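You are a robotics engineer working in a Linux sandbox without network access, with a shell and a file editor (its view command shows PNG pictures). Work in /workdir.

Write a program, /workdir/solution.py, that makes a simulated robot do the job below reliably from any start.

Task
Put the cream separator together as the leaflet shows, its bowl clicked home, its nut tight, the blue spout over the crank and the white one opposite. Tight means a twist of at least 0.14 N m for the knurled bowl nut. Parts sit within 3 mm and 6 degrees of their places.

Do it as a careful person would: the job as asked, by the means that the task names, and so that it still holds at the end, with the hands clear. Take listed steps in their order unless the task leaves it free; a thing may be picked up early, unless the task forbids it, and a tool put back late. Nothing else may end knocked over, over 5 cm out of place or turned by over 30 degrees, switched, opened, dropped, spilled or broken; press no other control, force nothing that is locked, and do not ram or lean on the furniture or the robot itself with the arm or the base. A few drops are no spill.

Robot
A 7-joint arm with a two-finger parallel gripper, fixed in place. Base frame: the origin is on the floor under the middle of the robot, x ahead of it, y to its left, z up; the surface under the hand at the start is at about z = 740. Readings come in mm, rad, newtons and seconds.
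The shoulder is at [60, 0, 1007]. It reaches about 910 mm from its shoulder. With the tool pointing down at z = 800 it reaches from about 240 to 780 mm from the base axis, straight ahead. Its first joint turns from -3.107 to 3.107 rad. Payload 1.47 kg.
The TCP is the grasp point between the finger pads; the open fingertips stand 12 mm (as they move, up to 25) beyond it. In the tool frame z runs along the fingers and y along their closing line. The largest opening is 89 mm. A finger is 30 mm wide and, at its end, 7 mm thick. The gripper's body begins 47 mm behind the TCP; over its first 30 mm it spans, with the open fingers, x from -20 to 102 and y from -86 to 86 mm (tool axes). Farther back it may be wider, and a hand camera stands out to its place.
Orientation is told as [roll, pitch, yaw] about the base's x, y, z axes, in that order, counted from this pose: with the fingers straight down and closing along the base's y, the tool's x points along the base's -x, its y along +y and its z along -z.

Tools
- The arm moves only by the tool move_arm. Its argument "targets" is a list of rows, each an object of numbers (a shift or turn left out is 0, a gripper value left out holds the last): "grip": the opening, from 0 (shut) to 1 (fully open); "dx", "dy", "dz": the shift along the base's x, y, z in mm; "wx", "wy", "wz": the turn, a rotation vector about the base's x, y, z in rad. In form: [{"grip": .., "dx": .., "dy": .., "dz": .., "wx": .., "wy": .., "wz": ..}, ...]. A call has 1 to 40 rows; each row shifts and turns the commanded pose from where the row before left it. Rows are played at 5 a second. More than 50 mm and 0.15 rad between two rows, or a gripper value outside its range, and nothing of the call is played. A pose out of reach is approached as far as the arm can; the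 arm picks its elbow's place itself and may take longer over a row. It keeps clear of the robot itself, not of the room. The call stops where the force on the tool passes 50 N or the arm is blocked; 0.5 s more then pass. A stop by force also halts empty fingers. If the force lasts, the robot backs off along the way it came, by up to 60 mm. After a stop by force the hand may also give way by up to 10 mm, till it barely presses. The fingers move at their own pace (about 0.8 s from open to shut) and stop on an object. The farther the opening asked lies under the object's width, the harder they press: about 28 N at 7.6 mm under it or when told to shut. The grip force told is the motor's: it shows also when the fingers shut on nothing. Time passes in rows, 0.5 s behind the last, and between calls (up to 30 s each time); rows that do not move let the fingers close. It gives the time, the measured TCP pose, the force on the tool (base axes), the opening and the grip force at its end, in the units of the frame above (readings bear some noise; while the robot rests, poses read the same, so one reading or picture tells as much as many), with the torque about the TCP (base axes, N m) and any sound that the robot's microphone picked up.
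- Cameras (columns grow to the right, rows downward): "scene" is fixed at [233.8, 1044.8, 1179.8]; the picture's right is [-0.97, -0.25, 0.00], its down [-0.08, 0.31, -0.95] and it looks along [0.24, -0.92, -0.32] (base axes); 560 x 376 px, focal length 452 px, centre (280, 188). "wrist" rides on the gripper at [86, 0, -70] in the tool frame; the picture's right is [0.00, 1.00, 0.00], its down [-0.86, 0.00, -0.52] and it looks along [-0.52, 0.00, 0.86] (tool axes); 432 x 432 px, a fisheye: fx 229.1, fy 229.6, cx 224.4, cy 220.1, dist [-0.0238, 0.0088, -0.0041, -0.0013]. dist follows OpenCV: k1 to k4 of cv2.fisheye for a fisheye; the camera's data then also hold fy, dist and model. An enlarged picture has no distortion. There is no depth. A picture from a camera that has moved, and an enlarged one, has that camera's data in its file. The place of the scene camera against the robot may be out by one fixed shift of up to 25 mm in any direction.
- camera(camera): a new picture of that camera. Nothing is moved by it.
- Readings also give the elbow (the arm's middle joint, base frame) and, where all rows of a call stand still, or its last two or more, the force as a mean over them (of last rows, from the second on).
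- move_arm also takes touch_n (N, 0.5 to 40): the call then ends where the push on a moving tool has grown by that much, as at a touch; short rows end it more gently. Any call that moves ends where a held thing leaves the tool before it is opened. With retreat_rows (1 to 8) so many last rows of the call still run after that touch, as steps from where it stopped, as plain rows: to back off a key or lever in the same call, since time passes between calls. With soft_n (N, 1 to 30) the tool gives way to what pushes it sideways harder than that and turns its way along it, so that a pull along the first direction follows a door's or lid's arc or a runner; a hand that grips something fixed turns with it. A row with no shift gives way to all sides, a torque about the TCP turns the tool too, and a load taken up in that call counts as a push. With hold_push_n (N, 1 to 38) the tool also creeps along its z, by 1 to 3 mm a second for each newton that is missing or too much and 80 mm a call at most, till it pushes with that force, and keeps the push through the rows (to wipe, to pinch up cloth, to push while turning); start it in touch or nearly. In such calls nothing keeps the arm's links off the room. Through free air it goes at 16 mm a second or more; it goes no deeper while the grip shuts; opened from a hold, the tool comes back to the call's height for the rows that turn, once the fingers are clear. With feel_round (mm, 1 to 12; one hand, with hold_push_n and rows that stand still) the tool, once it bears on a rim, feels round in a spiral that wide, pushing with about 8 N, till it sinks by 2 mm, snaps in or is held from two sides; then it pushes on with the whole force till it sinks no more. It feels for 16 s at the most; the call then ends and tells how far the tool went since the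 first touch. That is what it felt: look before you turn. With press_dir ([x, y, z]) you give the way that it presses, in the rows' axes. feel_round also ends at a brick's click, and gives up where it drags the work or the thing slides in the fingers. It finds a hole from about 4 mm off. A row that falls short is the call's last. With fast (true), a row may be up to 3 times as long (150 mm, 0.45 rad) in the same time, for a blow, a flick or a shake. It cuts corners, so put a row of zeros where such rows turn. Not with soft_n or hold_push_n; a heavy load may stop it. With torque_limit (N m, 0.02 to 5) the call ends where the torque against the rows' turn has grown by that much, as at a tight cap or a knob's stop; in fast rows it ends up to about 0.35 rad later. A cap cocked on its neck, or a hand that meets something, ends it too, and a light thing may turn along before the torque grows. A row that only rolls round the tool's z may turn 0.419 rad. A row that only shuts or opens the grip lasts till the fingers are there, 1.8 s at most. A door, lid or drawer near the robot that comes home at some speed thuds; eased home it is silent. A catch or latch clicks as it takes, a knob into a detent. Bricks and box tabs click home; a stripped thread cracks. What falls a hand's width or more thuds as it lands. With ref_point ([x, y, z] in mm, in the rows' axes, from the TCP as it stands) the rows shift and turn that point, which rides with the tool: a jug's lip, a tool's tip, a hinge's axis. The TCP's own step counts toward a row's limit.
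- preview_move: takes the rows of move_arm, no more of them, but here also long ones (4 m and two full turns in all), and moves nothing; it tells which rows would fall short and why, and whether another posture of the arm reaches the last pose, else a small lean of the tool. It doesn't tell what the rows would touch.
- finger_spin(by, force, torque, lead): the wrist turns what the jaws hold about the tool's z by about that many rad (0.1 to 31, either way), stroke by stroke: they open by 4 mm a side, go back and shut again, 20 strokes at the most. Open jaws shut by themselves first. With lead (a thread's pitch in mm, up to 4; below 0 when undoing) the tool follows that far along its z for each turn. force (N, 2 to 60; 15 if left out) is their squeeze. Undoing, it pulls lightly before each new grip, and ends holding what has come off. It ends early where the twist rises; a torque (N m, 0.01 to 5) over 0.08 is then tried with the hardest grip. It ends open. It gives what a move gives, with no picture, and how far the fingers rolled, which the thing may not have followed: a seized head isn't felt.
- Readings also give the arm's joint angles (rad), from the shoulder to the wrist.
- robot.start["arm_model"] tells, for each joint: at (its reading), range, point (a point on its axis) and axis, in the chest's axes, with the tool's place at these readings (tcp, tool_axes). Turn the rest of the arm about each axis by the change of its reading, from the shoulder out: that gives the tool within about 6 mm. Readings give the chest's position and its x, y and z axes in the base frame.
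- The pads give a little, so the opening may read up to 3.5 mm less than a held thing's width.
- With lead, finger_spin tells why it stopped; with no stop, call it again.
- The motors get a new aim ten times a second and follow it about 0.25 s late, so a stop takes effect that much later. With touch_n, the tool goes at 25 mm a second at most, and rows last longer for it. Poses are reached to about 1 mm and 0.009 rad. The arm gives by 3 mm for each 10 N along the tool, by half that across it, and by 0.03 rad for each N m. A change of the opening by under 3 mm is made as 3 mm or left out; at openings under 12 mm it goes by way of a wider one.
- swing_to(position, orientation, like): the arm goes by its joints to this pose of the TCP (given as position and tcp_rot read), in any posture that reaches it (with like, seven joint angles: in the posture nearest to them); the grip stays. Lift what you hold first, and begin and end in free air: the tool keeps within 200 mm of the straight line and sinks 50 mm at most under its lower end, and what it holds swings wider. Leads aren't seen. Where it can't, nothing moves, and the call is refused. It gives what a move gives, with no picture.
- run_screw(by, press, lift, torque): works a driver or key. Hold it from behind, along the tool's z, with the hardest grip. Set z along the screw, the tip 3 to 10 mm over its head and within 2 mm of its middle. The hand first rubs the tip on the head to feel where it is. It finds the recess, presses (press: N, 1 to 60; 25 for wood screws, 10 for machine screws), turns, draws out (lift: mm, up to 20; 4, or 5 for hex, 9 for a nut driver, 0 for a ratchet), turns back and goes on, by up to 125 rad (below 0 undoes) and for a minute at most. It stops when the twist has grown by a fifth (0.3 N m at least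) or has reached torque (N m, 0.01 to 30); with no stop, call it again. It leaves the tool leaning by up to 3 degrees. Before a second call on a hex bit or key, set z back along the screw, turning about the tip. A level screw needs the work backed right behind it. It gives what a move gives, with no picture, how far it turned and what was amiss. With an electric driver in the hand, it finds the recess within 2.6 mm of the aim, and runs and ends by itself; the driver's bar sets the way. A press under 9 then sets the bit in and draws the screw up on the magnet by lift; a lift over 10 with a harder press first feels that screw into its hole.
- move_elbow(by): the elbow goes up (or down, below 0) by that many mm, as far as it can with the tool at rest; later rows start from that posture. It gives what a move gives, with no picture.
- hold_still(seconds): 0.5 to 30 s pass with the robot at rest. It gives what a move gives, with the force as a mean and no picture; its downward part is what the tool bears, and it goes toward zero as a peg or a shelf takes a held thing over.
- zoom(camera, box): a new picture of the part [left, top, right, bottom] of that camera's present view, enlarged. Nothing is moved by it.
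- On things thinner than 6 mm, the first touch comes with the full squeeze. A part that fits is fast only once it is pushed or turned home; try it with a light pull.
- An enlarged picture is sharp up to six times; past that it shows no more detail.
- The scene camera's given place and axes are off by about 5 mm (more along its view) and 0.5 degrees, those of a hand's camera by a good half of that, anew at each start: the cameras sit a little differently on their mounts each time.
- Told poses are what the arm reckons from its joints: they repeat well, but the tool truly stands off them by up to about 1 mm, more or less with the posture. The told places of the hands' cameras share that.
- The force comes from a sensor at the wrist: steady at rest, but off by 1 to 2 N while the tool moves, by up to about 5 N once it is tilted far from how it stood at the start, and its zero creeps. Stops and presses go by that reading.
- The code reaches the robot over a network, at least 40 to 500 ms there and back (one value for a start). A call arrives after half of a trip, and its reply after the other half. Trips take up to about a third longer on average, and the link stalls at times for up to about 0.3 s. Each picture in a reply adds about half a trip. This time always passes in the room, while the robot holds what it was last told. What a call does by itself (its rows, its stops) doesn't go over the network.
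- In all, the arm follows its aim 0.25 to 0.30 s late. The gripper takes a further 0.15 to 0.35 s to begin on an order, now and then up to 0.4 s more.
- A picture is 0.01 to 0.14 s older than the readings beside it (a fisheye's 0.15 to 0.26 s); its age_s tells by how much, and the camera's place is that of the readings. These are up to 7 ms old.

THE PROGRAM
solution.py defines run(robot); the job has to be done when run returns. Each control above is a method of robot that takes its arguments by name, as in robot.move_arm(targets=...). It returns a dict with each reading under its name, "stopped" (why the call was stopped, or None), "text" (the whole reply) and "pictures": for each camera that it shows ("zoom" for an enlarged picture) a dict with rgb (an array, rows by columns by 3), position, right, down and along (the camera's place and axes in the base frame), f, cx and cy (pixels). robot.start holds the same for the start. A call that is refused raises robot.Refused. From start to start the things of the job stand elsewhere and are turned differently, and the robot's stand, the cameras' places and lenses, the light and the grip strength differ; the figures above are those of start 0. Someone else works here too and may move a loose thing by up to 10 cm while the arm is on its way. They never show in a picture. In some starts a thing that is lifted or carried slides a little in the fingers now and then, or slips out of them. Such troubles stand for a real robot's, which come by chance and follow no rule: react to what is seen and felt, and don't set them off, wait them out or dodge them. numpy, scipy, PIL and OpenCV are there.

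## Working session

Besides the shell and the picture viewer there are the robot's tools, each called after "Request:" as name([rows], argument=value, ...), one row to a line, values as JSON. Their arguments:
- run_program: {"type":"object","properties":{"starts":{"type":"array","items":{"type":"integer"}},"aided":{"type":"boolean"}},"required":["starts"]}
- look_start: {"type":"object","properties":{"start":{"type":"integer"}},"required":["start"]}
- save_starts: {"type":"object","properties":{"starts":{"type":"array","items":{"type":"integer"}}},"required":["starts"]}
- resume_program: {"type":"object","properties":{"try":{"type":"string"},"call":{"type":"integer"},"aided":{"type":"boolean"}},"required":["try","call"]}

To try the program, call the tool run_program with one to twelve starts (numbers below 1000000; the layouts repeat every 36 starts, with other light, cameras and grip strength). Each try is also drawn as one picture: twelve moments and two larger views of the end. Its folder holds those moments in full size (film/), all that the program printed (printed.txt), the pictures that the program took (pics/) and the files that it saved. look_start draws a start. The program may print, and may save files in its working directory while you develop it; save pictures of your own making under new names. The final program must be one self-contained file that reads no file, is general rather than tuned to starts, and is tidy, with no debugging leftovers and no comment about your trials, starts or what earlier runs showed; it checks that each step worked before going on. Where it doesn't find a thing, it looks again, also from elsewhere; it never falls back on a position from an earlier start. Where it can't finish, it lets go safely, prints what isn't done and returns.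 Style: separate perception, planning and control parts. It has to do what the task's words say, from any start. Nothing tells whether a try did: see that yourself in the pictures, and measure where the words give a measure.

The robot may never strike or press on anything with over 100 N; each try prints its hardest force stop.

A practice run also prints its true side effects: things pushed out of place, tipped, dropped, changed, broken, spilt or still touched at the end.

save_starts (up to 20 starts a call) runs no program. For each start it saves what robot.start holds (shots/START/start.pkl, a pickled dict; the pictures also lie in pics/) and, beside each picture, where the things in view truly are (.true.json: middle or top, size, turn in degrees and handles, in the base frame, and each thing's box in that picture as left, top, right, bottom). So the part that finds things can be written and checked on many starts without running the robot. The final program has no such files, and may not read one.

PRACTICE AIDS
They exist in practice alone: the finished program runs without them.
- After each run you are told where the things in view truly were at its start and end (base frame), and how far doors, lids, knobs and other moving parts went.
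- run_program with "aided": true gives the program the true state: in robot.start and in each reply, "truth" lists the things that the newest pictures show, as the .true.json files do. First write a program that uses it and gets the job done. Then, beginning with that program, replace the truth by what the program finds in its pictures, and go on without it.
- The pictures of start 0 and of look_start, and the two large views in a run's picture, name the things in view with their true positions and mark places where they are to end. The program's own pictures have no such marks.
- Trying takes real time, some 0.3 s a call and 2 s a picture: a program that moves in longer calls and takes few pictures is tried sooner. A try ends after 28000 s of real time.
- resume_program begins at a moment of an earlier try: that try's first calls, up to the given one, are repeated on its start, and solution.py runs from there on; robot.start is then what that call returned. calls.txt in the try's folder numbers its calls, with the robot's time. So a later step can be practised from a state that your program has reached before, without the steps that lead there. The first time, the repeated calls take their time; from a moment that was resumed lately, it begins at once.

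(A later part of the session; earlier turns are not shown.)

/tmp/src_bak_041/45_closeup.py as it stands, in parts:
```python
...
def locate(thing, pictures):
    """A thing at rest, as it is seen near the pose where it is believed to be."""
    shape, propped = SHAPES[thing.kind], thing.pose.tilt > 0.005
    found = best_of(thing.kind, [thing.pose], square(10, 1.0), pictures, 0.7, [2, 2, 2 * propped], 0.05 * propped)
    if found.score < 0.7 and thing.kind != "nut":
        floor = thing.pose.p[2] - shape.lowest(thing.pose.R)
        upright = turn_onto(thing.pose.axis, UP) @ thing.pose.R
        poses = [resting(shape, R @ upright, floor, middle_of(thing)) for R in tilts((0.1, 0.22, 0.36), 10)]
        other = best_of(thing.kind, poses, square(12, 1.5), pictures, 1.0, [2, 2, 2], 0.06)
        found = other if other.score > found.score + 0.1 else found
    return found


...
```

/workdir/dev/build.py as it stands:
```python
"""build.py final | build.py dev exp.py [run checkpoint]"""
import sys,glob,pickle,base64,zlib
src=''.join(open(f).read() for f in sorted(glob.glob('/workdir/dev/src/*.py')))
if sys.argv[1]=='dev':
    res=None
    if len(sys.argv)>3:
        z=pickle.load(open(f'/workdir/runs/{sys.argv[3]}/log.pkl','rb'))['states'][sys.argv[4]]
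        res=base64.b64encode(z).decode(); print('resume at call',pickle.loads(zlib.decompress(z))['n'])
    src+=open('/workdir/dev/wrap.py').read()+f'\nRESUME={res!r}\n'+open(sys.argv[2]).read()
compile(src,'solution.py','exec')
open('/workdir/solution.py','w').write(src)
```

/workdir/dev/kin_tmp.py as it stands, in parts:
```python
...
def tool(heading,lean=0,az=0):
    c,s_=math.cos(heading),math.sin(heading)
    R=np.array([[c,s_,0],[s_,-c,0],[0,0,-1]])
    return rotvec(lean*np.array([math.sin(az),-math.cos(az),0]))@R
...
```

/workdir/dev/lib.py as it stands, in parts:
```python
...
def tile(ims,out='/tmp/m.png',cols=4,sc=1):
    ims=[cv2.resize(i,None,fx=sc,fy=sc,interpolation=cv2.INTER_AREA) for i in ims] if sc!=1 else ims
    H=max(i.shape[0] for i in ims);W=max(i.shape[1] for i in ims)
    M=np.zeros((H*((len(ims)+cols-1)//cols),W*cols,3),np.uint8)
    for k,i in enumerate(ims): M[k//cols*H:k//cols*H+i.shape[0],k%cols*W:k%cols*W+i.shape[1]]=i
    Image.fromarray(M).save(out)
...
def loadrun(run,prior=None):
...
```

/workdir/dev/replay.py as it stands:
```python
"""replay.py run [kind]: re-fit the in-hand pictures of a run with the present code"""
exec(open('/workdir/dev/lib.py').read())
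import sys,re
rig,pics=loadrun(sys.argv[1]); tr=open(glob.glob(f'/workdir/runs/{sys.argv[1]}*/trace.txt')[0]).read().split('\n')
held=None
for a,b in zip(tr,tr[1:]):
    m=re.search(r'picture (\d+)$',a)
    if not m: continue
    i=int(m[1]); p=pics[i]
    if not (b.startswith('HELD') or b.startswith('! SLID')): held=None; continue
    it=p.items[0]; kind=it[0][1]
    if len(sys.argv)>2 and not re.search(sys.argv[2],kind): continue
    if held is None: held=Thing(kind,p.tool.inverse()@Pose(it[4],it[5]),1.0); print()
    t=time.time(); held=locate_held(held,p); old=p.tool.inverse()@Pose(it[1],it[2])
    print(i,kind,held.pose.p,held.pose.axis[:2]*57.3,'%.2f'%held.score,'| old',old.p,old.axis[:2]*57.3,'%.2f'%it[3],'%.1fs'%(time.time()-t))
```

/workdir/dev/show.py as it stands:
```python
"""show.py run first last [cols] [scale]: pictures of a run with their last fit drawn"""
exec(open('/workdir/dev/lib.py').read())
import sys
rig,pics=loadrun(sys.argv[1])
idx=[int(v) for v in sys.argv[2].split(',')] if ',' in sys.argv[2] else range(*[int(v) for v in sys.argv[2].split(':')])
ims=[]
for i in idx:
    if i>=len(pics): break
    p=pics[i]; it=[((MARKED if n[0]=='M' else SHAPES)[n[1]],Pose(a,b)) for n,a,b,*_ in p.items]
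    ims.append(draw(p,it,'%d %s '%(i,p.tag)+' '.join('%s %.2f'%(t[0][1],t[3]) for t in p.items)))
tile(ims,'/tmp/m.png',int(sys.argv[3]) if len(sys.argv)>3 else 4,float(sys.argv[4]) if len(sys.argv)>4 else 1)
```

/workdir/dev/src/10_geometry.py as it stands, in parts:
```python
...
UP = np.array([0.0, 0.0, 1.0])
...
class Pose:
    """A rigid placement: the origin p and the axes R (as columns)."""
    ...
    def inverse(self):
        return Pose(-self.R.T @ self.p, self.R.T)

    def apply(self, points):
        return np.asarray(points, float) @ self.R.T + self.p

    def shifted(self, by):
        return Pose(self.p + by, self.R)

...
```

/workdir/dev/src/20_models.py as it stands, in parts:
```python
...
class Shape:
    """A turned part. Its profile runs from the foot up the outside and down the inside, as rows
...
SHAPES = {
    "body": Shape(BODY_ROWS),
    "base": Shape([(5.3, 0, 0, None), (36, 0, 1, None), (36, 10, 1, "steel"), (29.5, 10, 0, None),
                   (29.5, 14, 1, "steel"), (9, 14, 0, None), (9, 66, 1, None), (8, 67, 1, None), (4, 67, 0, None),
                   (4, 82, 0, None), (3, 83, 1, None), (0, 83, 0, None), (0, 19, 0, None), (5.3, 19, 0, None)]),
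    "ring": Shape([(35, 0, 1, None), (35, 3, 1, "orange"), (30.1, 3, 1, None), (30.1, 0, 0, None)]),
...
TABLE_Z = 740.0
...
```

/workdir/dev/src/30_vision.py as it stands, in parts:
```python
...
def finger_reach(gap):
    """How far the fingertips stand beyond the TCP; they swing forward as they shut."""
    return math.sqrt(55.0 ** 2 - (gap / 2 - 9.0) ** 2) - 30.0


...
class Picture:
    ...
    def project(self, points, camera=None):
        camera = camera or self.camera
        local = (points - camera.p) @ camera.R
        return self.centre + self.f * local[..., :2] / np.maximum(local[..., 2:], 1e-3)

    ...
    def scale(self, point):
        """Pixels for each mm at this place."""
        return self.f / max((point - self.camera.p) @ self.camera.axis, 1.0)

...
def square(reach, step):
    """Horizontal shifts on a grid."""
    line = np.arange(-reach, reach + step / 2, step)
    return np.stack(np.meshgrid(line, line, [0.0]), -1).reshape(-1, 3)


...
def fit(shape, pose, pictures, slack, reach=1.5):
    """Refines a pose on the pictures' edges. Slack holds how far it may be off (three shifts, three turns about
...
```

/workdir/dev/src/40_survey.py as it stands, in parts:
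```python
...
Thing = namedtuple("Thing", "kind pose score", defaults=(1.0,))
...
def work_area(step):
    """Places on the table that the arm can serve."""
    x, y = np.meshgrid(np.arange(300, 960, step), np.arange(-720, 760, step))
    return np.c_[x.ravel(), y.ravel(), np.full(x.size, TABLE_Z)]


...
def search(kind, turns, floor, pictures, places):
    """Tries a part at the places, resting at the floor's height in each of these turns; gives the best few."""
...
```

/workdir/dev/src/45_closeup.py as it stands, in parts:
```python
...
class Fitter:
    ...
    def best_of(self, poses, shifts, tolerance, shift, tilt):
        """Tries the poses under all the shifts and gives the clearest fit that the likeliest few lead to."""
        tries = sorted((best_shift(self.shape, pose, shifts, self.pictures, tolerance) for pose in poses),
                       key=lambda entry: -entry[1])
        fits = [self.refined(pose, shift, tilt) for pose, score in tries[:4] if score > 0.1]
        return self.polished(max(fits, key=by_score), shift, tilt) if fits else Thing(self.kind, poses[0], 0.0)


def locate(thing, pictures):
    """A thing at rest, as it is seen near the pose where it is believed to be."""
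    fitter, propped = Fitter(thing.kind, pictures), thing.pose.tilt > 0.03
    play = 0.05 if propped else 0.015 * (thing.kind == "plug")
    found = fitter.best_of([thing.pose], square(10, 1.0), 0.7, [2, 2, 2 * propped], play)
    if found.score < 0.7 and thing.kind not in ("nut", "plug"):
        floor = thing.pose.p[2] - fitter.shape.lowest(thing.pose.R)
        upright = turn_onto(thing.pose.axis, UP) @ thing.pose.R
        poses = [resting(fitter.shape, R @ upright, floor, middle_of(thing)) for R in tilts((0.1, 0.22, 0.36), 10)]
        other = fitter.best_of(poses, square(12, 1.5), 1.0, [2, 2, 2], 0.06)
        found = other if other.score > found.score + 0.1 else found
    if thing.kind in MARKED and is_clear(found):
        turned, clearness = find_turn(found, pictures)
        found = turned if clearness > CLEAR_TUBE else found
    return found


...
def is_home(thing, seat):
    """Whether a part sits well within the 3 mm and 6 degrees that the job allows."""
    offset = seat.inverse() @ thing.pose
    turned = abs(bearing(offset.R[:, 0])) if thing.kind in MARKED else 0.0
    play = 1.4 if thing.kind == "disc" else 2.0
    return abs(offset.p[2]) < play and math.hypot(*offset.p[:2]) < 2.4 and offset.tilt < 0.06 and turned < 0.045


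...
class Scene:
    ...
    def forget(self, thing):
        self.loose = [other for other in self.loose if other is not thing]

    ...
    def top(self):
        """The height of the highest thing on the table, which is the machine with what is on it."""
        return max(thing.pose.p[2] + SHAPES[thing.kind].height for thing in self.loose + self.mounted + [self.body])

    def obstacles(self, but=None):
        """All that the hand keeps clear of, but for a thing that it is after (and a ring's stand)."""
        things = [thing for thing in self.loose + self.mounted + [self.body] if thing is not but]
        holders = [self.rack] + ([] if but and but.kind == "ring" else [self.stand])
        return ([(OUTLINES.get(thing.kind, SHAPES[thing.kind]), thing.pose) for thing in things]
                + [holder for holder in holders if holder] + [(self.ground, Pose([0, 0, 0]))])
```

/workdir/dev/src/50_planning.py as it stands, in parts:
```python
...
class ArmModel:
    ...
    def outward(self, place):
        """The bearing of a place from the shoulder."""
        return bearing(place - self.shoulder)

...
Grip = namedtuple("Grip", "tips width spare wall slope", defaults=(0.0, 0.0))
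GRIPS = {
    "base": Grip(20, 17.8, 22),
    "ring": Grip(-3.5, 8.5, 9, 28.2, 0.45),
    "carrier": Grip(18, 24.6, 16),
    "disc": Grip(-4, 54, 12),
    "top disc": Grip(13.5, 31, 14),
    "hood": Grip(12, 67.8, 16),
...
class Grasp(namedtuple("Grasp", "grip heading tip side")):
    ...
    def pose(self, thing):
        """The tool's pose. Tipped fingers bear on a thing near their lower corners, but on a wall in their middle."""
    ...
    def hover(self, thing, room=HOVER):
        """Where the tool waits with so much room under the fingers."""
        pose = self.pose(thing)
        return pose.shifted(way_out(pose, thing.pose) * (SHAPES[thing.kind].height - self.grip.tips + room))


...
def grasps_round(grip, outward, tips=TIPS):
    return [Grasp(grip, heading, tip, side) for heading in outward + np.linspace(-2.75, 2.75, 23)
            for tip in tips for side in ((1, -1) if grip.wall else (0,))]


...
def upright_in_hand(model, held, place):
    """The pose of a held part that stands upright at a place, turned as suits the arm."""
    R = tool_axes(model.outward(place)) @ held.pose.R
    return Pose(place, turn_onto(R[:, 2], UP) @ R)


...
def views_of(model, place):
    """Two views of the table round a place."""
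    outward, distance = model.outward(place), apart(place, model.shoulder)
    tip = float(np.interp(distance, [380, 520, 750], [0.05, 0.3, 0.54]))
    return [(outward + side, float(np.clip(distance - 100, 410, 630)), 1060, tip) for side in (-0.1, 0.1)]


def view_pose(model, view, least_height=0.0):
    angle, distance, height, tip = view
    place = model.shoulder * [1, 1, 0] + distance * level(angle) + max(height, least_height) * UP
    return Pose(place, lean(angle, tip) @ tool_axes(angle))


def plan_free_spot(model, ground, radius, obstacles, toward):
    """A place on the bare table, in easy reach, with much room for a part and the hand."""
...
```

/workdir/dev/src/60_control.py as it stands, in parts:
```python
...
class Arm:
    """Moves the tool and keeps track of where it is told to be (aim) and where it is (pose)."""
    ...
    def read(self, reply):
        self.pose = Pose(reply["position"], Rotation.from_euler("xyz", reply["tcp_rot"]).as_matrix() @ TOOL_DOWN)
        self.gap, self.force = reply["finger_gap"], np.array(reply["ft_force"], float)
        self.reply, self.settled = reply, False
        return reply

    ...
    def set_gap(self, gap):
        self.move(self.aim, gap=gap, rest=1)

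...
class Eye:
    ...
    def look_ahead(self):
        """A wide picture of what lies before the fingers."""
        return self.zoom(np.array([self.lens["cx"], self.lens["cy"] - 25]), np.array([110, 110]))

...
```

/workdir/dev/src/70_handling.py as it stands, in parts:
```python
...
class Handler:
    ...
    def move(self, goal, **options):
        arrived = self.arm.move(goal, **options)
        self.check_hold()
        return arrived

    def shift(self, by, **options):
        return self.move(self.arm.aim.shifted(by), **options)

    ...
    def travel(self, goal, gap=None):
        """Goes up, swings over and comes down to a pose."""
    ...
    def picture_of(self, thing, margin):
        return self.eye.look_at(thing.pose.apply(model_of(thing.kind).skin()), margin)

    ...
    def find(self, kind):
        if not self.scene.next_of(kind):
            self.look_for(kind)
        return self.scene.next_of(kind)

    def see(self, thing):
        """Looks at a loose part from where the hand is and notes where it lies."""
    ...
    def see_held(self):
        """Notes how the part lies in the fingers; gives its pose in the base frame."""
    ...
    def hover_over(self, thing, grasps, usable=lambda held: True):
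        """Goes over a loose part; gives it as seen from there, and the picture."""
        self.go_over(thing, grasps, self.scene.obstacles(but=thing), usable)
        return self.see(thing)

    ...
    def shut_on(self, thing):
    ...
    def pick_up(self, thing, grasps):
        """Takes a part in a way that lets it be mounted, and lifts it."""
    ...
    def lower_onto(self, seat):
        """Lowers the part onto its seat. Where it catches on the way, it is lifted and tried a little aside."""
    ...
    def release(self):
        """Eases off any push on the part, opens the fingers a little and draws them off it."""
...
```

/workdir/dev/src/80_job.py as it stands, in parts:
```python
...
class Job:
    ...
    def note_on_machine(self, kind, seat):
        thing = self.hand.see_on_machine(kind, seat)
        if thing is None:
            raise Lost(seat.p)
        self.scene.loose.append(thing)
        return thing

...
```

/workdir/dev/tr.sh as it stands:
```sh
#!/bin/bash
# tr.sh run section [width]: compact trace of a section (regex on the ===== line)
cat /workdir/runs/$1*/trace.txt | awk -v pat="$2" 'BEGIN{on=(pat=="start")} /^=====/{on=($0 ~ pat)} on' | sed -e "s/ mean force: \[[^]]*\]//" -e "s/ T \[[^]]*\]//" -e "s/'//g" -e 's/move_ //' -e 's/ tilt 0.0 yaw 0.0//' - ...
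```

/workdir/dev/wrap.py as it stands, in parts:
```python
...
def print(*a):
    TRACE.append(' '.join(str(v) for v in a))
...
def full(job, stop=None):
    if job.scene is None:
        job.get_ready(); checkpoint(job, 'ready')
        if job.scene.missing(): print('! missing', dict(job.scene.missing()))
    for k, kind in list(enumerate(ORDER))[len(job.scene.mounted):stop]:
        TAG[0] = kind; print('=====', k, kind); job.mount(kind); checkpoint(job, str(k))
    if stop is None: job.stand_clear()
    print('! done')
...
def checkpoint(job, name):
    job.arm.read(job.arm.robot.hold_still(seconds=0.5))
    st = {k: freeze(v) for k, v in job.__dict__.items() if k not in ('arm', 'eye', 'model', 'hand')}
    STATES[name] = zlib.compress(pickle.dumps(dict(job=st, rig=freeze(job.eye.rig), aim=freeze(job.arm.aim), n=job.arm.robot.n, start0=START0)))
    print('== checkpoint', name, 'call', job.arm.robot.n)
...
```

View /tmp/m.png

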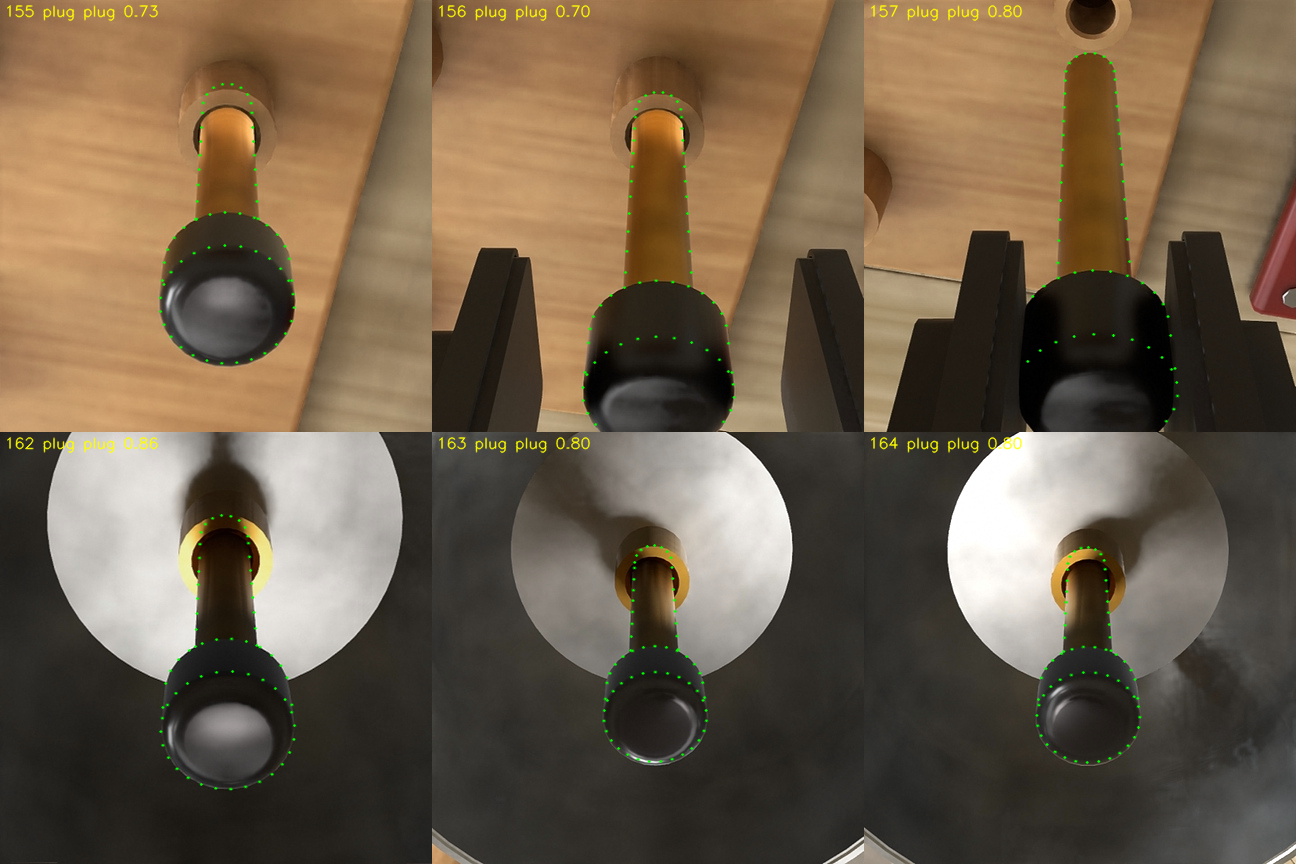

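```bash
cd /workdir && cat > /tmp/plugfit.py <<'EOF'
exec(open('/workdir/dev/lib.py').read())
data=[]
for run,idx in (('041_start1',[155,156,162,163,164]),('041_start5',[157,158,163,164,165]),('040_start6',[162,163,168,169,170]),('041_start8',[161,162,172,173,174])):
    rig,pics=loadrun(run)
    for i in idx:
        it=pics[i].items[0]; was=Pose(it[4],it[5])
        if was.p[2]<900: was=Pose([*was.p[:2],752])
        data.append((pics[i],Pose(was.p)))
def score(rl,zl,rt,zt,rs=5.8):
    sh=Shape([(0,22,0,None),(rs,22,0,"brass"),(rs,zl,0,None),(rl,zl,1,"black"),(rl,min(100,zt-1),0,None),(rt,zt,1,None),(7,105,0,"black"),(0,105,0,None)])
    return np.array([fit(sh,w,[p],[2,2,0,0,0,0])[1] for p,w in data])
for rt,zt in ((10.8,100.7),(10.6,102),(10.3,103),(10.5,103),(10.0,104),(10.4,104),(10.8,102),(10.8,103)):
    for rl,zl in ((10.8,88),(11,88),(11,89),(10.8,87)):
        s=score(rl,zl,rt,zt); print(rt,zt,rl,zl,'%.3f'%s.mean(),s.reshape(4,5).mean(0))
EOF
python3 /tmp/plugfit.py
```

```text
10.8 100.7 10.8 88 0.787 [0.8  0.73 0.77 0.79 0.84]
10.8 100.7 11 88 0.766 [0.81 0.71 0.74 0.77 0.8 ]
10.8 100.7 11 89 0.782 [0.75 0.7  0.8  0.81 0.84]
10.8 100.7 10.8 87 0.725 [0.79 0.71 0.68 0.71 0.74]
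10.6 102 10.8 88 0.738 [0.75 0.75 0.73 0.72 0.75]
10.6 102 11 88 0.735 [0.66 0.72 0.76 0.75 0.79]
10.6 102 11 89 0.721 [0.77 0.73 0.71 0.69 0.71]
10.6 102 10.8 87 0.704 [0.63 0.67 0.7  0.73 0.8 ]
10.3 103 10.8 88 0.723 [0.68 0.71 0.71 0.74 0.77]
10.3 103 11 88 0.689 [0.62 0.69 0.69 0.7  0.74]
10.3 103 11 89 0.740 [0.7  0.72 0.74 0.76 0.79]
10.3 103 10.8 87 0.634 [0.58 0.67 0.61 0.64 0.68]
10.5 103 10.8 88 0.708 [0.63 0.71 0.67 0.73 0.8 ]
10.5 103 11 88 0.673 [0.6  0.69 0.63 0.69 0.75]
10.5 103 11 89 0.729 [0.63 0.69 0.75 0.76 0.81]
10.5 103 10.8 87 0.642 [0.61 0.66 0.61 0.63 0.69]
10.0 104 10.8 88 0.666 [0.62 0.73 0.65 0.63 0.69]
10.0 104 11 88 0.640 [0.61 0.72 0.61 0.61 0.65]
10.0 104 11 89 0.694 [0.63 0.69 0.73 0.69 0.72]
10.0 104 10.8 87 0.617 [0.6  0.69 0.58 0.59 0.63]
10.4 104 10.8 88 0.641 [0.6  0.71 0.62 0.61 0.67]
10.4 104 11 88 0.630 [0.59 0.7  0.61 0.61 0.65]
10.4 104 11 89 0.656 [0.6  0.68 0.62 0.67 0.72]
10.4 104 10.8 87 0.624 [0.59 0.69 0.58 0.59 0.66]
10.8 102 10.8 88 0.728 [0.73 0.72 0.75 0.71 0.73]
10.8 102 11 88 0.701 [0.64 0.69 0.75 0.69 0.73]
10.8 102 11 89 0.740 [0.77 0.72 0.76 0.74 0.72]
10.8 102 10.8 87 0.669 [0.66 0.65 0.66 0.65 0.72]
10.8 103 10.8 88 0.655 [0.66 0.69 0.62 0.63 0.68]
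10.8 103 11 88 0.646 [0.63 0.68 0.63 0.63 0.66]
10.8 103 11 89 0.668 [0.63 0.66 0.69 0.66 0.7 ]
10.8 103 10.8 87 0.632 [0.66 0.65 0.62 0.6  0.63]
```

```bash
cd /workdir && python3 - <<'EOF'
def sub(path, a, b):
    s=open(path).read(); assert s.count(a)==1,(path,a,s.count(a))
    open(path,'w').write(s.replace(a,b))
C='dev/src/45_closeup.py'
sub(C,'''thing.pose.tilt > 0.03
    play = 0.05 if propped else 0.015 * (thing.kind == "plug")
    found = fitter.best_of([thing.pose], square(10, 1.0), 0.7, [2, 2, 2 * propped], play)
''','''thing.pose.tilt > 0.005
    found = fitter.best_of([thing.pose], square(10, 1.0), 0.7, [2, 2, 2 * propped], 0.05 * propped)
''')
EOF
python3 dev/refit.py 'plug' 041_start1 041_start8 041_start9 | grep SEE | cut -c1-190
python3 dev/replay.py 041_start9 'spout|plug' | cut -c1-170
cat > /tmp/e.py <<'EOF'
def experiment(job): full(job)
EOF
python3 dev/build.py dev dev/full.py
```

```text
155 SEE plug [588.39 105.3  752.  ] tilt 0.0 yaw 0.0 sc 0.81 | old [588.39 105.3  752.  ] yaw 0.0 0.73 0.1s
156 SEE plug [587.99 105.47 752.  ] tilt 0.0 yaw 0.0 sc 0.73 | old [584.66 104.55 753.41] yaw -0.0 0.70 0.1s
161 SEE plug [577.98 181.58 752.  ] tilt 0.0 yaw 0.0 sc 0.84 | old [577.97 181.57 752.  ] yaw 0.0 0.77 0.1s
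162 SEE plug [577.45 181.57 752.  ] tilt 0.0 yaw 0.0 sc 0.73 | old [581.57 184.48 752.9 ] yaw -0.1 0.71 0.1s
165 SEE plug [577.96 181.84 752.  ] tilt 0.0 yaw 0.0 sc 0.81 | old [577.3  181.2  753.87] yaw -0.0 0.81 0.1s
166 SEE plug [577.82 181.93 752.  ] tilt 0.0 yaw 0.0 sc 0.74 | old [573.5  178.48 761.63] yaw -0.1 0.60 0.1s
172 SEE plug [558.   250.88 752.  ] tilt 0.0 yaw 0.0 sc 0.74 | old [558.   250.88 752.  ] yaw 0.0 0.68 0.1s
173 SEE plug [558.09 250.94 752.  ] tilt 0.0 yaw 0.0 sc 0.74 | old [552.64 245.24 753.65] yaw -0.1 0.67 0.1s
176 SEE plug [557.92 250.73 752.  ] tilt 0.0 yaw 0.0 sc 0.75 | old [554.39 247.08 755.31] yaw -0.0 0.70 0.1s
177 SEE plug [558.05 250.99 752.  ] tilt 0.0 yaw 0.0 sc 0.74 | old [556.41 249.43 765.7 ] yaw -0.1 0.64 0.1s
180 SEE plug [558.07 250.72 752.  ] tilt 0.0 yaw 0.0 sc 0.81 | old [557.11 249.65 754.42] yaw -0.0 0.80 0.1s
181 SEE plug [557.79 250.6  752.  ] tilt 0.0 yaw 0.0 sc 0.70 | old [556.8  249.6  753.86] yaw -0.0 0.73 0.1s

132 white spout [ -0.19 -52.64  62.09] [ 0.63 -0.32] 0.80 | old [ -0.17 -52.63  62.07] [ 0.61 -0.34] 0.80 0.5s
133 white spout [ -0.07 -52.15  62.61] [ 0.55 -0.97] 0.76 | old [ -0.11 -52.12  62.64] [ 0.57 -1.02] 0.77 0.0s
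134 white spout [ -0.12 -52.05  62.71] [ 0.57 -1.1 ] 0.76 | old [ -0.13 -52.07  62.73] [ 0.57 -1.08] 0.76 0.0s
135 white spout [ -0.19 -51.94  62.8 ] [ 0.64 -1.22] 0.73 | old [ -0.2  -51.95  62.8 ] [ 0.65 -1.22] 0.73 0.4s

139 blue spout [  0.86 -53.16  45.9 ] [-0.14 -0.23] 0.88 | old [  0.87 -53.14  45.88] [-0.15 -0.24] 0.89 0.6s
140 blue spout [  0.87 -53.01  46.19] [-0.15 -0.58] 0.84 | old [  0.86 -53.02  46.19] [-0.14 -0.58] 0.84 0.0s
141 blue spout [  0.87 -52.99  46.19] [-0.17 -0.61] 0.84 | old [  0.87 -52.97  46.19] [-0.17 -0.63] 0.84 0.0s
142 blue spout [  0.85 -52.97  46.25] [-0.15 -0.65] 0.82 | old [  0.84 -52.96  46.24] [-0.15 -0.67] 0.82 0.0s
143 blue spout [  0.84 -52.96  46.26] [-0.14 -0.66] 0.84 | old [  0.85 -52.95  46.26] [-0.15 -0.67] 0.84 0.0s
144 blue spout [  0.82 -52.95  46.28] [-0.12 -0.71] 0.83 | old [  0.81 -52.95  46.29] [-0.11 -0.72] 0.83 0.0s

182 plug [  1.89   0.65 109.98] [-1.33 -0.54] 0.80 | old [  2.79   0.61 107.93] [-0.91 -0.49] 0.86 0.4s
183 plug [  1.98   0.57 109.94] [-1.42 -0.64] 0.77 | old [  2.14   0.56 109.52] [-1.28 -0.63] 0.77 0.3s
184 plug [  1.96   0.6  110.1 ] [-1.43 -0.53] 0.80 | old [  2.08   0.6  109.81] [-1.35 -0.54] 0.80 0.0s
```

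```bash
cd /workdir && for s in 040_start6 041_start8 041_start9; do grep -B8 -E "^! LOST.*check_hold" runs/$s/trace.txt | sed -e "s/ mean force: \[[^]]*\]//" -e "s/ T \[[^]]*\]//" | grep -v picture | cut -c1-230; echo; done; for s in 040_start4 040_start6 041_start1 041_start5 041_start7 041_start8 041_start9; do echo $s; grep "SLID" runs/$s/trace.txt | grep -v plug | cut -c1-90; done
```

```text
SEE carrier [501.99  55.31 749.93] tilt 21.7 yaw 0.0 moved [ 0.16 -1.11  0.92] share 0.91
 #131 move_ {'d': [-3.4, 20.4, -36.7]} t236 [493.1, 21.1, 827.4] F [-0.5, -0.1, 0.7] gap 40.7 0.0 
 #132 move_ {'touch_n': 4, 'd': [0.2, 14.1, -35.3]} t238 [493.1, 35.4, 792.4] F [0.0, 0.0, 0.3] gap 40.3 0.1 
SEE carrier [502.24  55.41 749.95] tilt 21.7 yaw 0.0 moved [0.25 0.1  0.03] share 0.91
 #134 move_ {'d': [0.0, 0.0, 0.0], 'g': 0.0} t241 [493.0, 35.1, 792.7] F [-0.1, -0.4, 0.7] gap 24.7 27.7
 #135 move_ {'touch_n': 15, 'd': [0.0, 0.0, 25.0]} t243 [493.1, 35.5, 817.5] F [0.2, 0.0, 0.4] gap 24.3 0.0 
 #136 move_ {'d': [0.0, 0.0, 35.0]} t244 [492.9, 35.3, 826.4] F [0.0, 0.0, 0.5] gap 0.0 18.7 stopped in row 1: the held thing left the tool; the commanded pose is now the measured one
! LOST carrier [492.9  35.3 826.4] ['set_on', 'pick_up', 'shift', 'move', 'check_hold'] call 136

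SEE base [355.49 175.97 740.  ] tilt 0.0 yaw 0.0 moved [-0.11 -0.26  0.  ] share 0.79
 #44 move_ {'d': [0.0, 0.0, 0.0], 'g': 0.0} t94 [355.4, 176.9, 785.2] F [0.5, -0.4, -0.1] gap 18.1 27.9
 #45 move_ {'touch_n': 15, 'd': [0.0, 0.0, 25.0]} t95 [355.7, 176.9, 809.9] F [-0.2, -0.1, -2.2] gap 18.1 27.9 
 #46 move_ {'d': [0.0, 0.0, 35.0]} t96 [355.0, 176.4, 845.0] F [-0.1, 0.3, -1.9] gap 18.1 28.3 
HELD base d [ 0.1  -0.94 -0.82] w [ 0.06 -0.05 -0.  ] share 0.85 world [354.98 176.48 800.48] tilt 0.1 yaw 0.1
 #48 move_ {'d': [0.0, 0.0, 115.5]} t99 [355.9, 176.2, 960.9] F [-0.3, -0.2, -0.1] gap 0.0 22.1 stopped in row 3: the held thing left the tool; the commanded pose is now the measured one
! LOST base [355.9 176.2 960.9] ['set_on', 'lower_onto', 'bring_over', 'travel', 'move', 'check_hold'] call 48
--
SEE blue spout [ 372.08 -392.13  740.  ] tilt 0.0 yaw 82.6 moved [0.1  0.01 0.  ] share 0.81
 #478 move_ {'d': [0.0, 0.0, 0.0], 'g': 0.0} t919 [323.7, -367.9, 786.2] F [-0.2, 0.0, -0.6] gap 6.1 27.7
 #479 move_ {'touch_n': 15, 'd': [0.0, 0.0, 25.0]} t921 [323.8, -367.8, 811.2] F [-0.1, -0.1, -1.9] gap 6.1 27.4 
 #480 move_ {'d': [0.0, 0.0, 35.0]} t922 [323.8, -367.5, 846.2] F [0.0, -0.2, -1.9] gap 6.1 27.2 
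HELD blue spout d [ 0.17 -1.17 -0.29] w [ 0.2  -0.18 -0.73] share 0.83 world [ 371.42 -390.63  799.8 ] tilt 0.4 yaw 83.4
 #482 move_ {'d': [0.0, 0.0, 183.9]} t926 [323.6, -367.5, 1030.9] F [-0.1, -0.1, -0.8] gap 0.0 22.6 heard: thud | stopped in row 5: the held thing left the tool; the commanded pose is now the measured one
! LOST blue spout [ 323.6 -367.5 1030.9] ['set_on', 'lower_onto', 'bring_over', 'travel', 'move', 'check_hold'] call 482

SEE nut [401.88 673.69 740.  ] tilt 0.0 yaw 0.0 moved [-0.47  0.95  0.  ] share 0.56
 #431 move_ {'d': [0.0, 0.0, 0.0], 'g': 0.0} t743 [403.3, 671.3, 771.9] F [-0.4, -0.1, -0.1] gap 31.4 27.6
 #432 move_ {'touch_n': 15, 'd': [0.0, 0.0, 25.0]} t745 [403.2, 671.4, 796.5] F [-0.3, -0.4, -0.9] gap 31.4 27.6 
 #433 move_ {'d': [0.0, 0.0, 35.0]} t747 [402.7, 671.4, 830.7] F [-0.4, -0.2, -0.7] gap 31.4 27.9 
HELD nut d [ 1.02 -0.6  -1.11] w [ 0.34 -0.06  0.6 ] share 0.74 world [402.26 672.58 799.3 ] tilt 0.1 yaw -0.5
 #435 move_ {'d': [0.0, 0.0, 67.9]} t750 [402.6, 671.8, 899.0] F [-0.2, 0.2, -1.1] gap 31.4 27.4 
 #436 move_ {'d': [-7.5, -146.5, 113.1]} t752 [396.0, 524.8, 1012.1] F [-0.1, -0.6, 0.2] gap 0.0 22.2 heard: thud | stopped in row 5: the held thing left the tool; the commanded pose is now the measured one
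! LOST nut [ 396.   524.8 1012.1] ['set_on', 'lower_onto', 'bring_over', 'travel', 'move', 'check_hold'] call 436

040_start4
! SLID tank d [-5.01 -0.2  -3.88] w [ 1.12 -0.15  0.55] share 0.86 world [ 750.69 -511.81 
040_start6
041_start1
! SLID white spout d [ 1.12 -2.32 -0.89] w [ 0.29 -0.6  -2.45] share 0.76 world [ 357.46 -
041_start5
041_start7
041_start8
! SLID ring d [-0.45 -0.58 -0.4 ] w [ 3.    0.19 -0.03] share 0.94 world [331.05 328.6  80
! SLID white spout d [-2.36 -2.19  0.64] w [ 1.07 -0.1   5.73] share 0.76 world [ 454.89 -
041_start9
! SLID white spout d [0.06 0.51 0.56] w [-0.74  0.11  5.72] share 0.77 world [530.75  99.9
! SLID blue spout d [0.86 1.42 0.03] w [-0.19  0.02 -5.73] share 0.89 world [ 415.69 -421.
! SLID blue spout d [-0.01  0.12  0.31] w [-0.36 -0.05 -5.73] share 0.84 world [529.79 100
```

```bash
cd /workdir && cat > dev/exp3.py <<'EOF'
def drop(job, kind, height, spot=None, thing=None):
    hand, scene = job.hand, job.scene
    thing = thing or hand.find(kind)
    hand.pick_up(thing, grasps_round(GRIPS[kind], job.model.outward(thing.pose.p)))
    if spot is None: spot = plan_free_spot(job.model, scene.ground, SHAPES[kind].radius + 30, scene.obstacles(), scene.machine.p)
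    target = upright_in_hand(job.model, hand.held, spot)
    hand.travel(target.shifted(UP * height) @ hand.held.pose.inverse())
    hand.held = None; job.arm.set_gap(job.arm.gap + 20)
    print('! dropped', kind, 'at', spot, 'from', height)
    return spot
def experiment(job):
    hand, scene, arm = job.hand, job.scene, job.arm
    for height, lift, spare in ((280, 0.3, 8), (150, 0.0, 6), (220, -0.6, 6)):
        print('===== drop', height)
        spot = drop(job, 'disc', height)
        pics = []
        for view in views_of(job.model, spot):
            hand.travel(view_pose(job.model, view, scene.top() + 75), Arm.OPENING); pics.append(job.eye.look_ahead())
        places = work_area(5.0); places = places[np.linalg.norm(places - spot, axis=1) < 120]
        found = max(search('disc', [np.eye(3)], TABLE_Z, pics, places), key=by_score)
        print('! found', found.pose.p, found.score)
        scene.loose.append(found)
        grip = Grip(1.5, 54, spare)
        thing, _ = hand.hover_over(found, grasps_round(grip, job.model.outward(spot), [0]))
        goal = hand.grasp.pose(thing)
        hand.move(hand.grasp.hover(thing, 12))
        hand.move(goal.shifted(-UP * 5), step=2, touch_n=2)
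        print('! touched: tips at', arm.pose.p[2] - finger_reach(arm.gap), 'F', arm.force)
        hand.shift(UP * (lift + finger_reach(54) - finger_reach(arm.gap) + 0.4 * max(arm.force[2], 0)))
        thing, _ = hand.see(thing)
        try:
            hand.shut_on(thing)
            print('! shut', arm.gap, arm.force, 'tips', arm.pose.p[2] - finger_reach(arm.gap))
            hand.shift(UP * 25, step=5, touch_n=15); hand.shift(UP * 35); hand.see_held()
            print('! lifted', arm.gap, hand.held.pose.p, 'depth', finger_reach(arm.gap) - hand.held.pose.p[2])
            seat = scene.seat('disc'); hand.lower_onto(seat); hand.release()
            thing = job.note_on_machine('disc', seat); scene.forget(thing); scene.mounted.append(thing)
            print('! mounted', is_home(thing, seat))
        except Lost as e:
            print('! lost', e.place, arm.gap); scene.loose.append(thing._replace(kind='top disc'))
EOF
python3 dev/build.py dev dev/exp3.py 041_start7 2
```

```text
resume at call 142
```

Request:
resume_program(try="041_start7", call=142)

```text
start 7: the program ran to its end; ended at 365 s after 107 calls; force stops 2, the hardest at 50 N; side effects: none; picture: runs/042_start7/film.png
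truly, at the start (base frame, mm): bowl ring middle [368.0, 366.0, 753.0], turned -63.0 degrees; disc carrier middle [671.0, 393.0, 762.0], turned 111.0 degrees; separator disc middle [503.0, 545.0, 771.0], turned -90.0 degrees; separator disc middle [503.0, 475.0, 771.0], turned -90.0 degrees; separator disc middle [503.0, 405.0, 771.0], turned -90.0 degrees; separator disc middle [503.0, 335.0, 771.0], turned -90.0 degrees; separator disc middle [587.0, 545.0, 771.0], turned -90.0 degrees; separator disc middle [587.0, 475.0, 771.0], turned -90.0 degrees; separator disc middle [587.0, 405.0, 771.0], turned -90.0 degrees; top disc middle [587.0, 335.0, 777.0], turned -90.0 degrees; bowl hood middle [410.0, 525.0, 768.0], turned 3.0 degrees; skim milk spout middle [425.0, 80.0, 764.0], turned 138.0 degrees; cream spout middle [490.0, -412.0, 756.0], turned 174.0 degrees; float chamber middle [487.0, -176.0, 763.0], turned 167.0 degrees; milk float middle [689.0, 244.0, 750.0], turned -167.0 degrees; milk tank middle [791.0, -336.0, 784.0], turned 54.0 degrees
truly, at the end (base frame, mm): bowl ring middle [530.0, 99.0, 874.0], turned -72.0 degrees; disc carrier middle [530.0, 101.0, 899.0], turned 119.0 degrees; separator disc middle [503.0, 545.0, 771.0], turned -90.0 degrees; separator disc middle [503.0, 475.0, 771.0], turned -90.0 degrees; separator disc middle [633.0, -268.0, 746.0], turned -174.0 degrees; separator disc middle [620.0, -117.0, 746.0], turned -143.0 degrees; separator disc middle [587.0, 545.0, 771.0], turned -90.0 degrees; separator disc middle [587.0, 475.0, 771.0], turned -90.0 degrees; separator disc middle [426.0, -44.0, 746.0], turned -141.0 degrees; top disc middle [587.0, 335.0, 777.0], turned -90.0 degrees; bowl hood middle [410.0,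 525.0, 768.0], turned 3.0 degrees; skim milk spout middle [425.0, 80.0, 764.0], turned 138.0 degrees; cream spout middle [490.0, -412.0, 756.0], turned 174.0 degrees; float chamber middle [487.0, -176.0, 763.0], turned 167.0 degrees; milk float middle [689.0, 244.0, 750.0], turned -167.0 degrees; milk tank middle [791.0, -336.0, 784.0], turned 54.0 degrees
! dropped disc at [ 636. -100.  740.] from 280
! found [ 635. -101.  740.] 0.31607278618436574
! touched: tips at 740.7916673554859 F [-0.2  0.1  0.7]
! lost [ 635.69 -101.26  740.  ] 61.7
! dropped disc at [ 612. -280.  740.] from 150
! found [ 613. -271.  740.] 0.3168578460275242
! touched: tips at 740.8052311136007 F [-0.3  0.   0.4]
! lost [ 613.1  -271.01  740.  ] 60.1
! dropped disc at [420. -40. 740.] from 220
! found [420. -40. 740.] 0.43238367773542974
! touched: tips at 740.587624538898 F [-0.1 -0.3  0.8]
! lost [420.21 -39.32 740.  ] 59.7
```

```bash
cd /workdir && dev/tr.sh 042_start7 'drop' 200 | grep -A9 "touched" | cut -c1-210; grep -n "picture" runs/042_start7/trace.txt | wc -l; python3 dev/show.py 042_start7 5,6,12,13,19,20 3 1
```

```text
! touched: tips at 740.7916673554859 F [-0.2  0.1  0.7]
 #172 {d: [0.0, 0.0, 2.1]} t253 [635.7, -101.2, 763.4] F [0.0, 0.0, 0.0] gap 62.0 0.0 
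p6 SEE disc [ 635.69 -101.26  740.  ] moved [0.25 0.11 0.  ] share 0.84
 #174 {d: [0.0, 0.0, 0.0], g: 0.0} t255 [641.4, -101.7, 777.4] F [0.4, 0.1, 0.6] gap 3.3 2.6 | stops so far: 1, the hardest at 50 N | the force on the tool passed its limit at 50 N (the readings are f
 #175 {d: [0.0, 0.0, 0.0], g: 62.0} t257 [640.6, -102.6, 776.3] F [0.0, 0.1, 0.2] gap 61.7 0.1 | stops so far: 1, the hardest at 50 N
 #176 {d: [-5.7, 0.4, 51.6]} t258 [634.4, -101.8, 828.0] F [0.0, -0.2, 0.2] gap 61.7 0.1 stops so far: 1, the hardest at 50 N
! lost [ 635.69 -101.26  740.  ] 61.7
===== drop 150
GRASP disc heading 0.99 (out 0.74) tip 0.00 side 0
 #177 {d: [0.0, 0.0, 171.6]} t260 [634.5, -102.1, 998.4] F [0.1, 0.0, -0.8] gap 61.7 0.0 stops so far: 1, the hardest at 50 N
--
! touched: tips at 740.8052311136007 F [-0.3  0.   0.4]
 #209 {d: [0.0, 0.0, 1.2]} t309 [613.4, -271.3, 762.8] F [0.0, 0.0, 0.1] gap 59.7 0.0 stops so far: 1, the hardest at 50 N
p13 SEE disc [ 613.1  -271.01  740.  ] moved [-0.    0.31  0.  ] share 0.80
 #211 {d: [0.0, 0.0, 0.0], g: 0.0} t311 [615.6, -272.8, 774.8] F [-5.8, 1.8, 16.0] gap 34.6 22.7 | stops so far: 1, the hardest at 50 N
 #212 {d: [0.0, 0.0, 0.0], g: 60.0} t314 [616.2, -272.9, 774.7] F [-0.1, 0.0, 0.1] gap 60.1 0.0 | stops so far: 1, the hardest at 50 N
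 #213 {d: [-0.0, 0.3, 66.0]} t315 [613.7, -271.2, 829.1] F [0.2, 0.0, 0.1] gap 60.1 0.1 stops so far: 1, the hardest at 50 N
! lost [ 613.1  -271.01  740.  ] 60.1
===== drop 220
GRASP disc heading 0.91 (out 0.66) tip 0.00 side 0
 #214 {d: [0.0, 0.0, 171.6]} t318 [613.2, -271.1, 1001.2] F [-0.2, 0.2, 0.4] gap 60.1 0.0 stops so far: 1, the hardest at 50 N
--
! touched: tips at 740.587624538898 F [-0.1 -0.3  0.8]
 #245 {d: [0.0, 0.0, 0.9]} t359 [420.6, -38.9, 762.4] F [-0.1, -0.1, 0.0] gap 60.1 0.0 stops so far: 1, the hardest at 50 N
p20 SEE disc [420.21 -39.32 740.  ] moved [-0.2  -0.04  0.  ] share 0.82
 #247 {d: [0.0, 0.0, 0.0], g: 0.0} t361 [426.3, -39.2, 777.9] F [1.5, 0.5, 1.5] gap 22.8 1.6 | stops so far: 2, the hardest at 50 N | the force on the tool passed its limit at 50 N (the readings are f
 #248 {d: [0.0, 0.0, 0.0], g: 60.0} t364 [425.4, -38.6, 777.9] F [0.1, 0.1, 0.2] gap 59.7 0.1 | stops so far: 2, the hardest at 50 N
 #249 {d: [-6.1, -0.1, 51.1]} t365 [418.5, -39.2, 824.1] F [0.1, -0.2, -0.2] gap 59.7 0.1 stops so far: 2, the hardest at 50 N
! lost [420.21 -39.32 740.  ] 59.7
21
```

View /tmp/m.png

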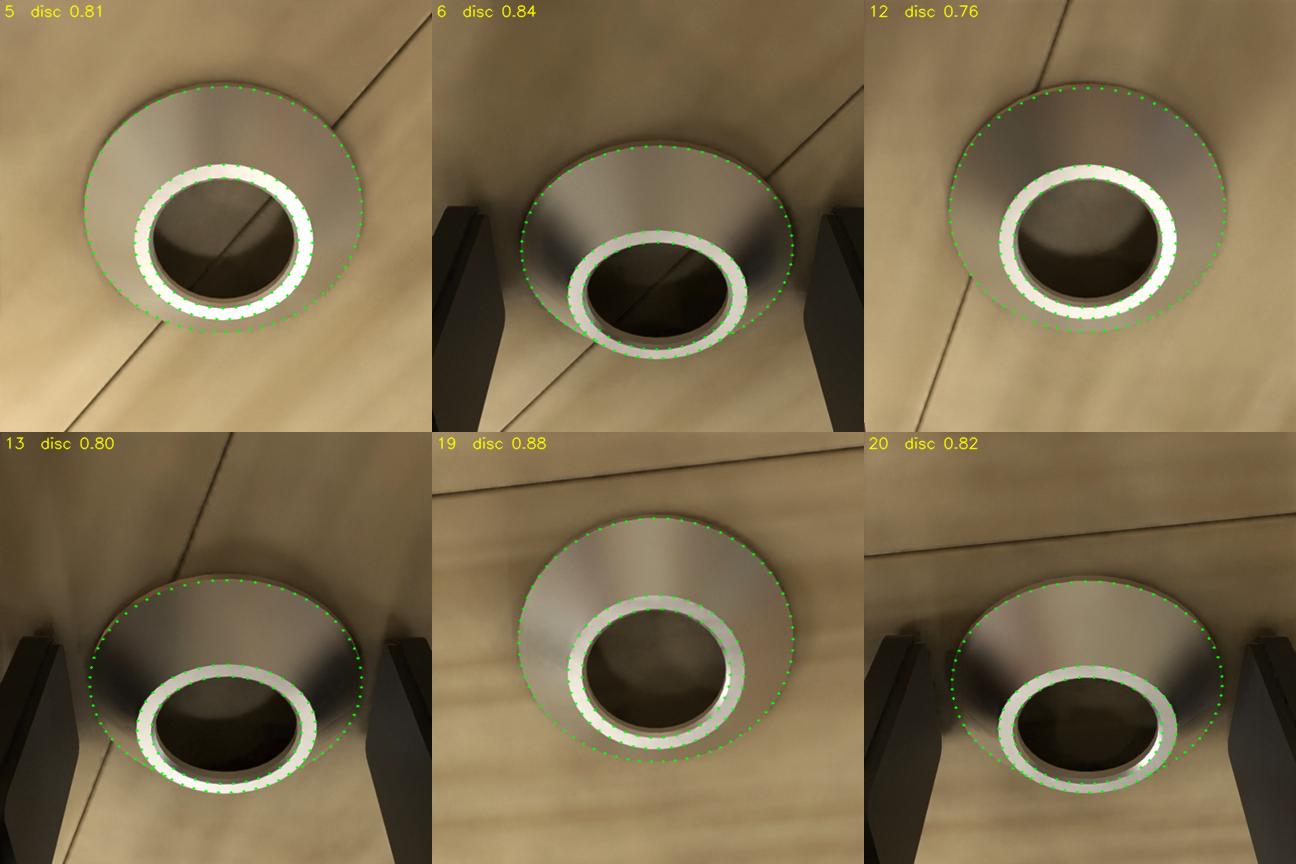

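```bash
cd /workdir && python3 - <<'EOF'
exec(open('/workdir/dev/lib.py').read())
rig,pics=loadrun('041_start1')
a=pics[157].rgb[200:330,90:190]; b=pics[156].rgb[220:350,20:120]
rig,p2=loadrun('042_start7'); c=p2[6].rgb[180:310,0:100]; d=p2[4].rgb
g=lambda x: np.uint8(255*(x/255.)**0.45)
tile([cv2.resize(g(x),None,fx=4,fy=4,interpolation=cv2.INTER_CUBIC) for x in (a,b,c)],'/tmp/m.png',3)
p=pics[157]; print(p.scale(p.tool.apply([15,10,24])),p.gap)
for y,z in ((p.gap/2,finger_reach(p.gap)),(p.gap/2,finger_reach(p.gap)-2),(p.gap/2+7,finger_reach(p.gap)),(p.gap/2+2,finger_reach(p.gap))):
    print([ (p.project(p.tool.apply([x,-y,z]))-[90,200])*4 for x in (15,13)])
EOF
```

```text
7.082394308416752 21.8
[array([264.98,  98.7 ]), array([267.22, 143.9 ])]
[array([260.96, 132.53]), array([263.27, 178.09])]
[array([68.27, 98.36]), array([ 72.21, 143.55])]
[array([208.77,  98.6 ]), array([211.5, 143.8])]
```

View /tmp/m.png

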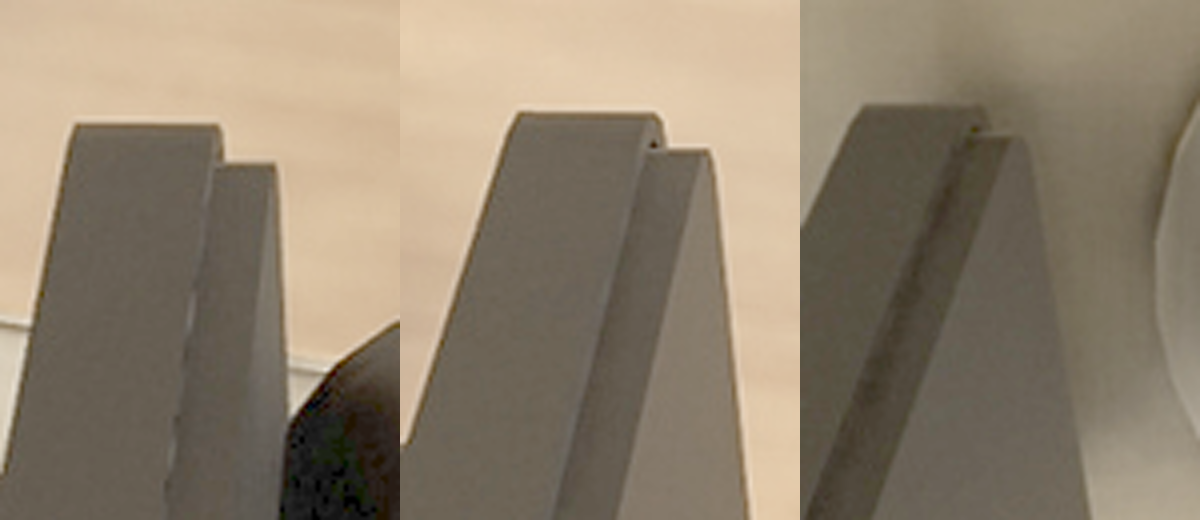

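```bash
cd /workdir && python3 - <<'EOF'
s=open('dev/exp3.py').read()
s=s[:s.index('def experiment')]
open('dev/dropfn.py','w').write(s)
open('dev/exp4.py','w').write(s+'''
def tips(arm): return arm.pose.p[2] - finger_reach(arm.gap)
def experiment(job):
    hand, scene, arm = job.hand, job.scene, job.arm
    if not any(t.pose.p[2] < 742 for t in scene.loose if t.kind == 'disc'):
        spot = drop(job, 'disc', 30)
        scene.loose.append(Thing('disc', Pose(spot))); checkpoint(job, 'dropped')
    thing = [t for t in scene.loose if t.kind == 'disc' and t.pose.p[2] < 742][0]
    grip = Grip(1.5, 54, 5)
    thing, _ = hand.hover_over(thing, grasps_round(grip, job.model.outward(thing.pose.p), [0]))
    for press, to in ((0, 52), (3, 52), (7, 52), (7, 48), (11, 50)):
        print('===== press', press, to)
        goal = hand.grasp.pose(thing)
        hand.move(hand.grasp.hover(thing, 5))
        hand.move(goal.shifted(-UP * 5), step=2, touch_n=2)
        if press: hand.shift(-UP * press, step=2)
        print('! press', press, 'tips %.1f' % tips(arm), 'F', arm.force, 'gap', arm.gap)
        arm.set_gap(to)
        print('!   shut', to, 'tips %.1f' % tips(arm), 'F', arm.force, 'gap', arm.gap, arm.reply['grasp_force'])
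        arm.shift(UP * (press + 12), step=2)
        print('!   lifted', 'tips %.1f' % tips(arm), 'F', arm.force, 'gap', arm.gap, arm.reply['grasp_force'])
        hand.picture_of(thing, 14)
        arm.shift(-UP * 9); arm.set_gap(59); hand.move(hand.grasp.hover(thing, 25))
        thing, _ = hand.see(thing)
''')
EOF
python3 dev/build.py dev dev/exp4.py 041_start7 2
```

```text
resume at call 142
```

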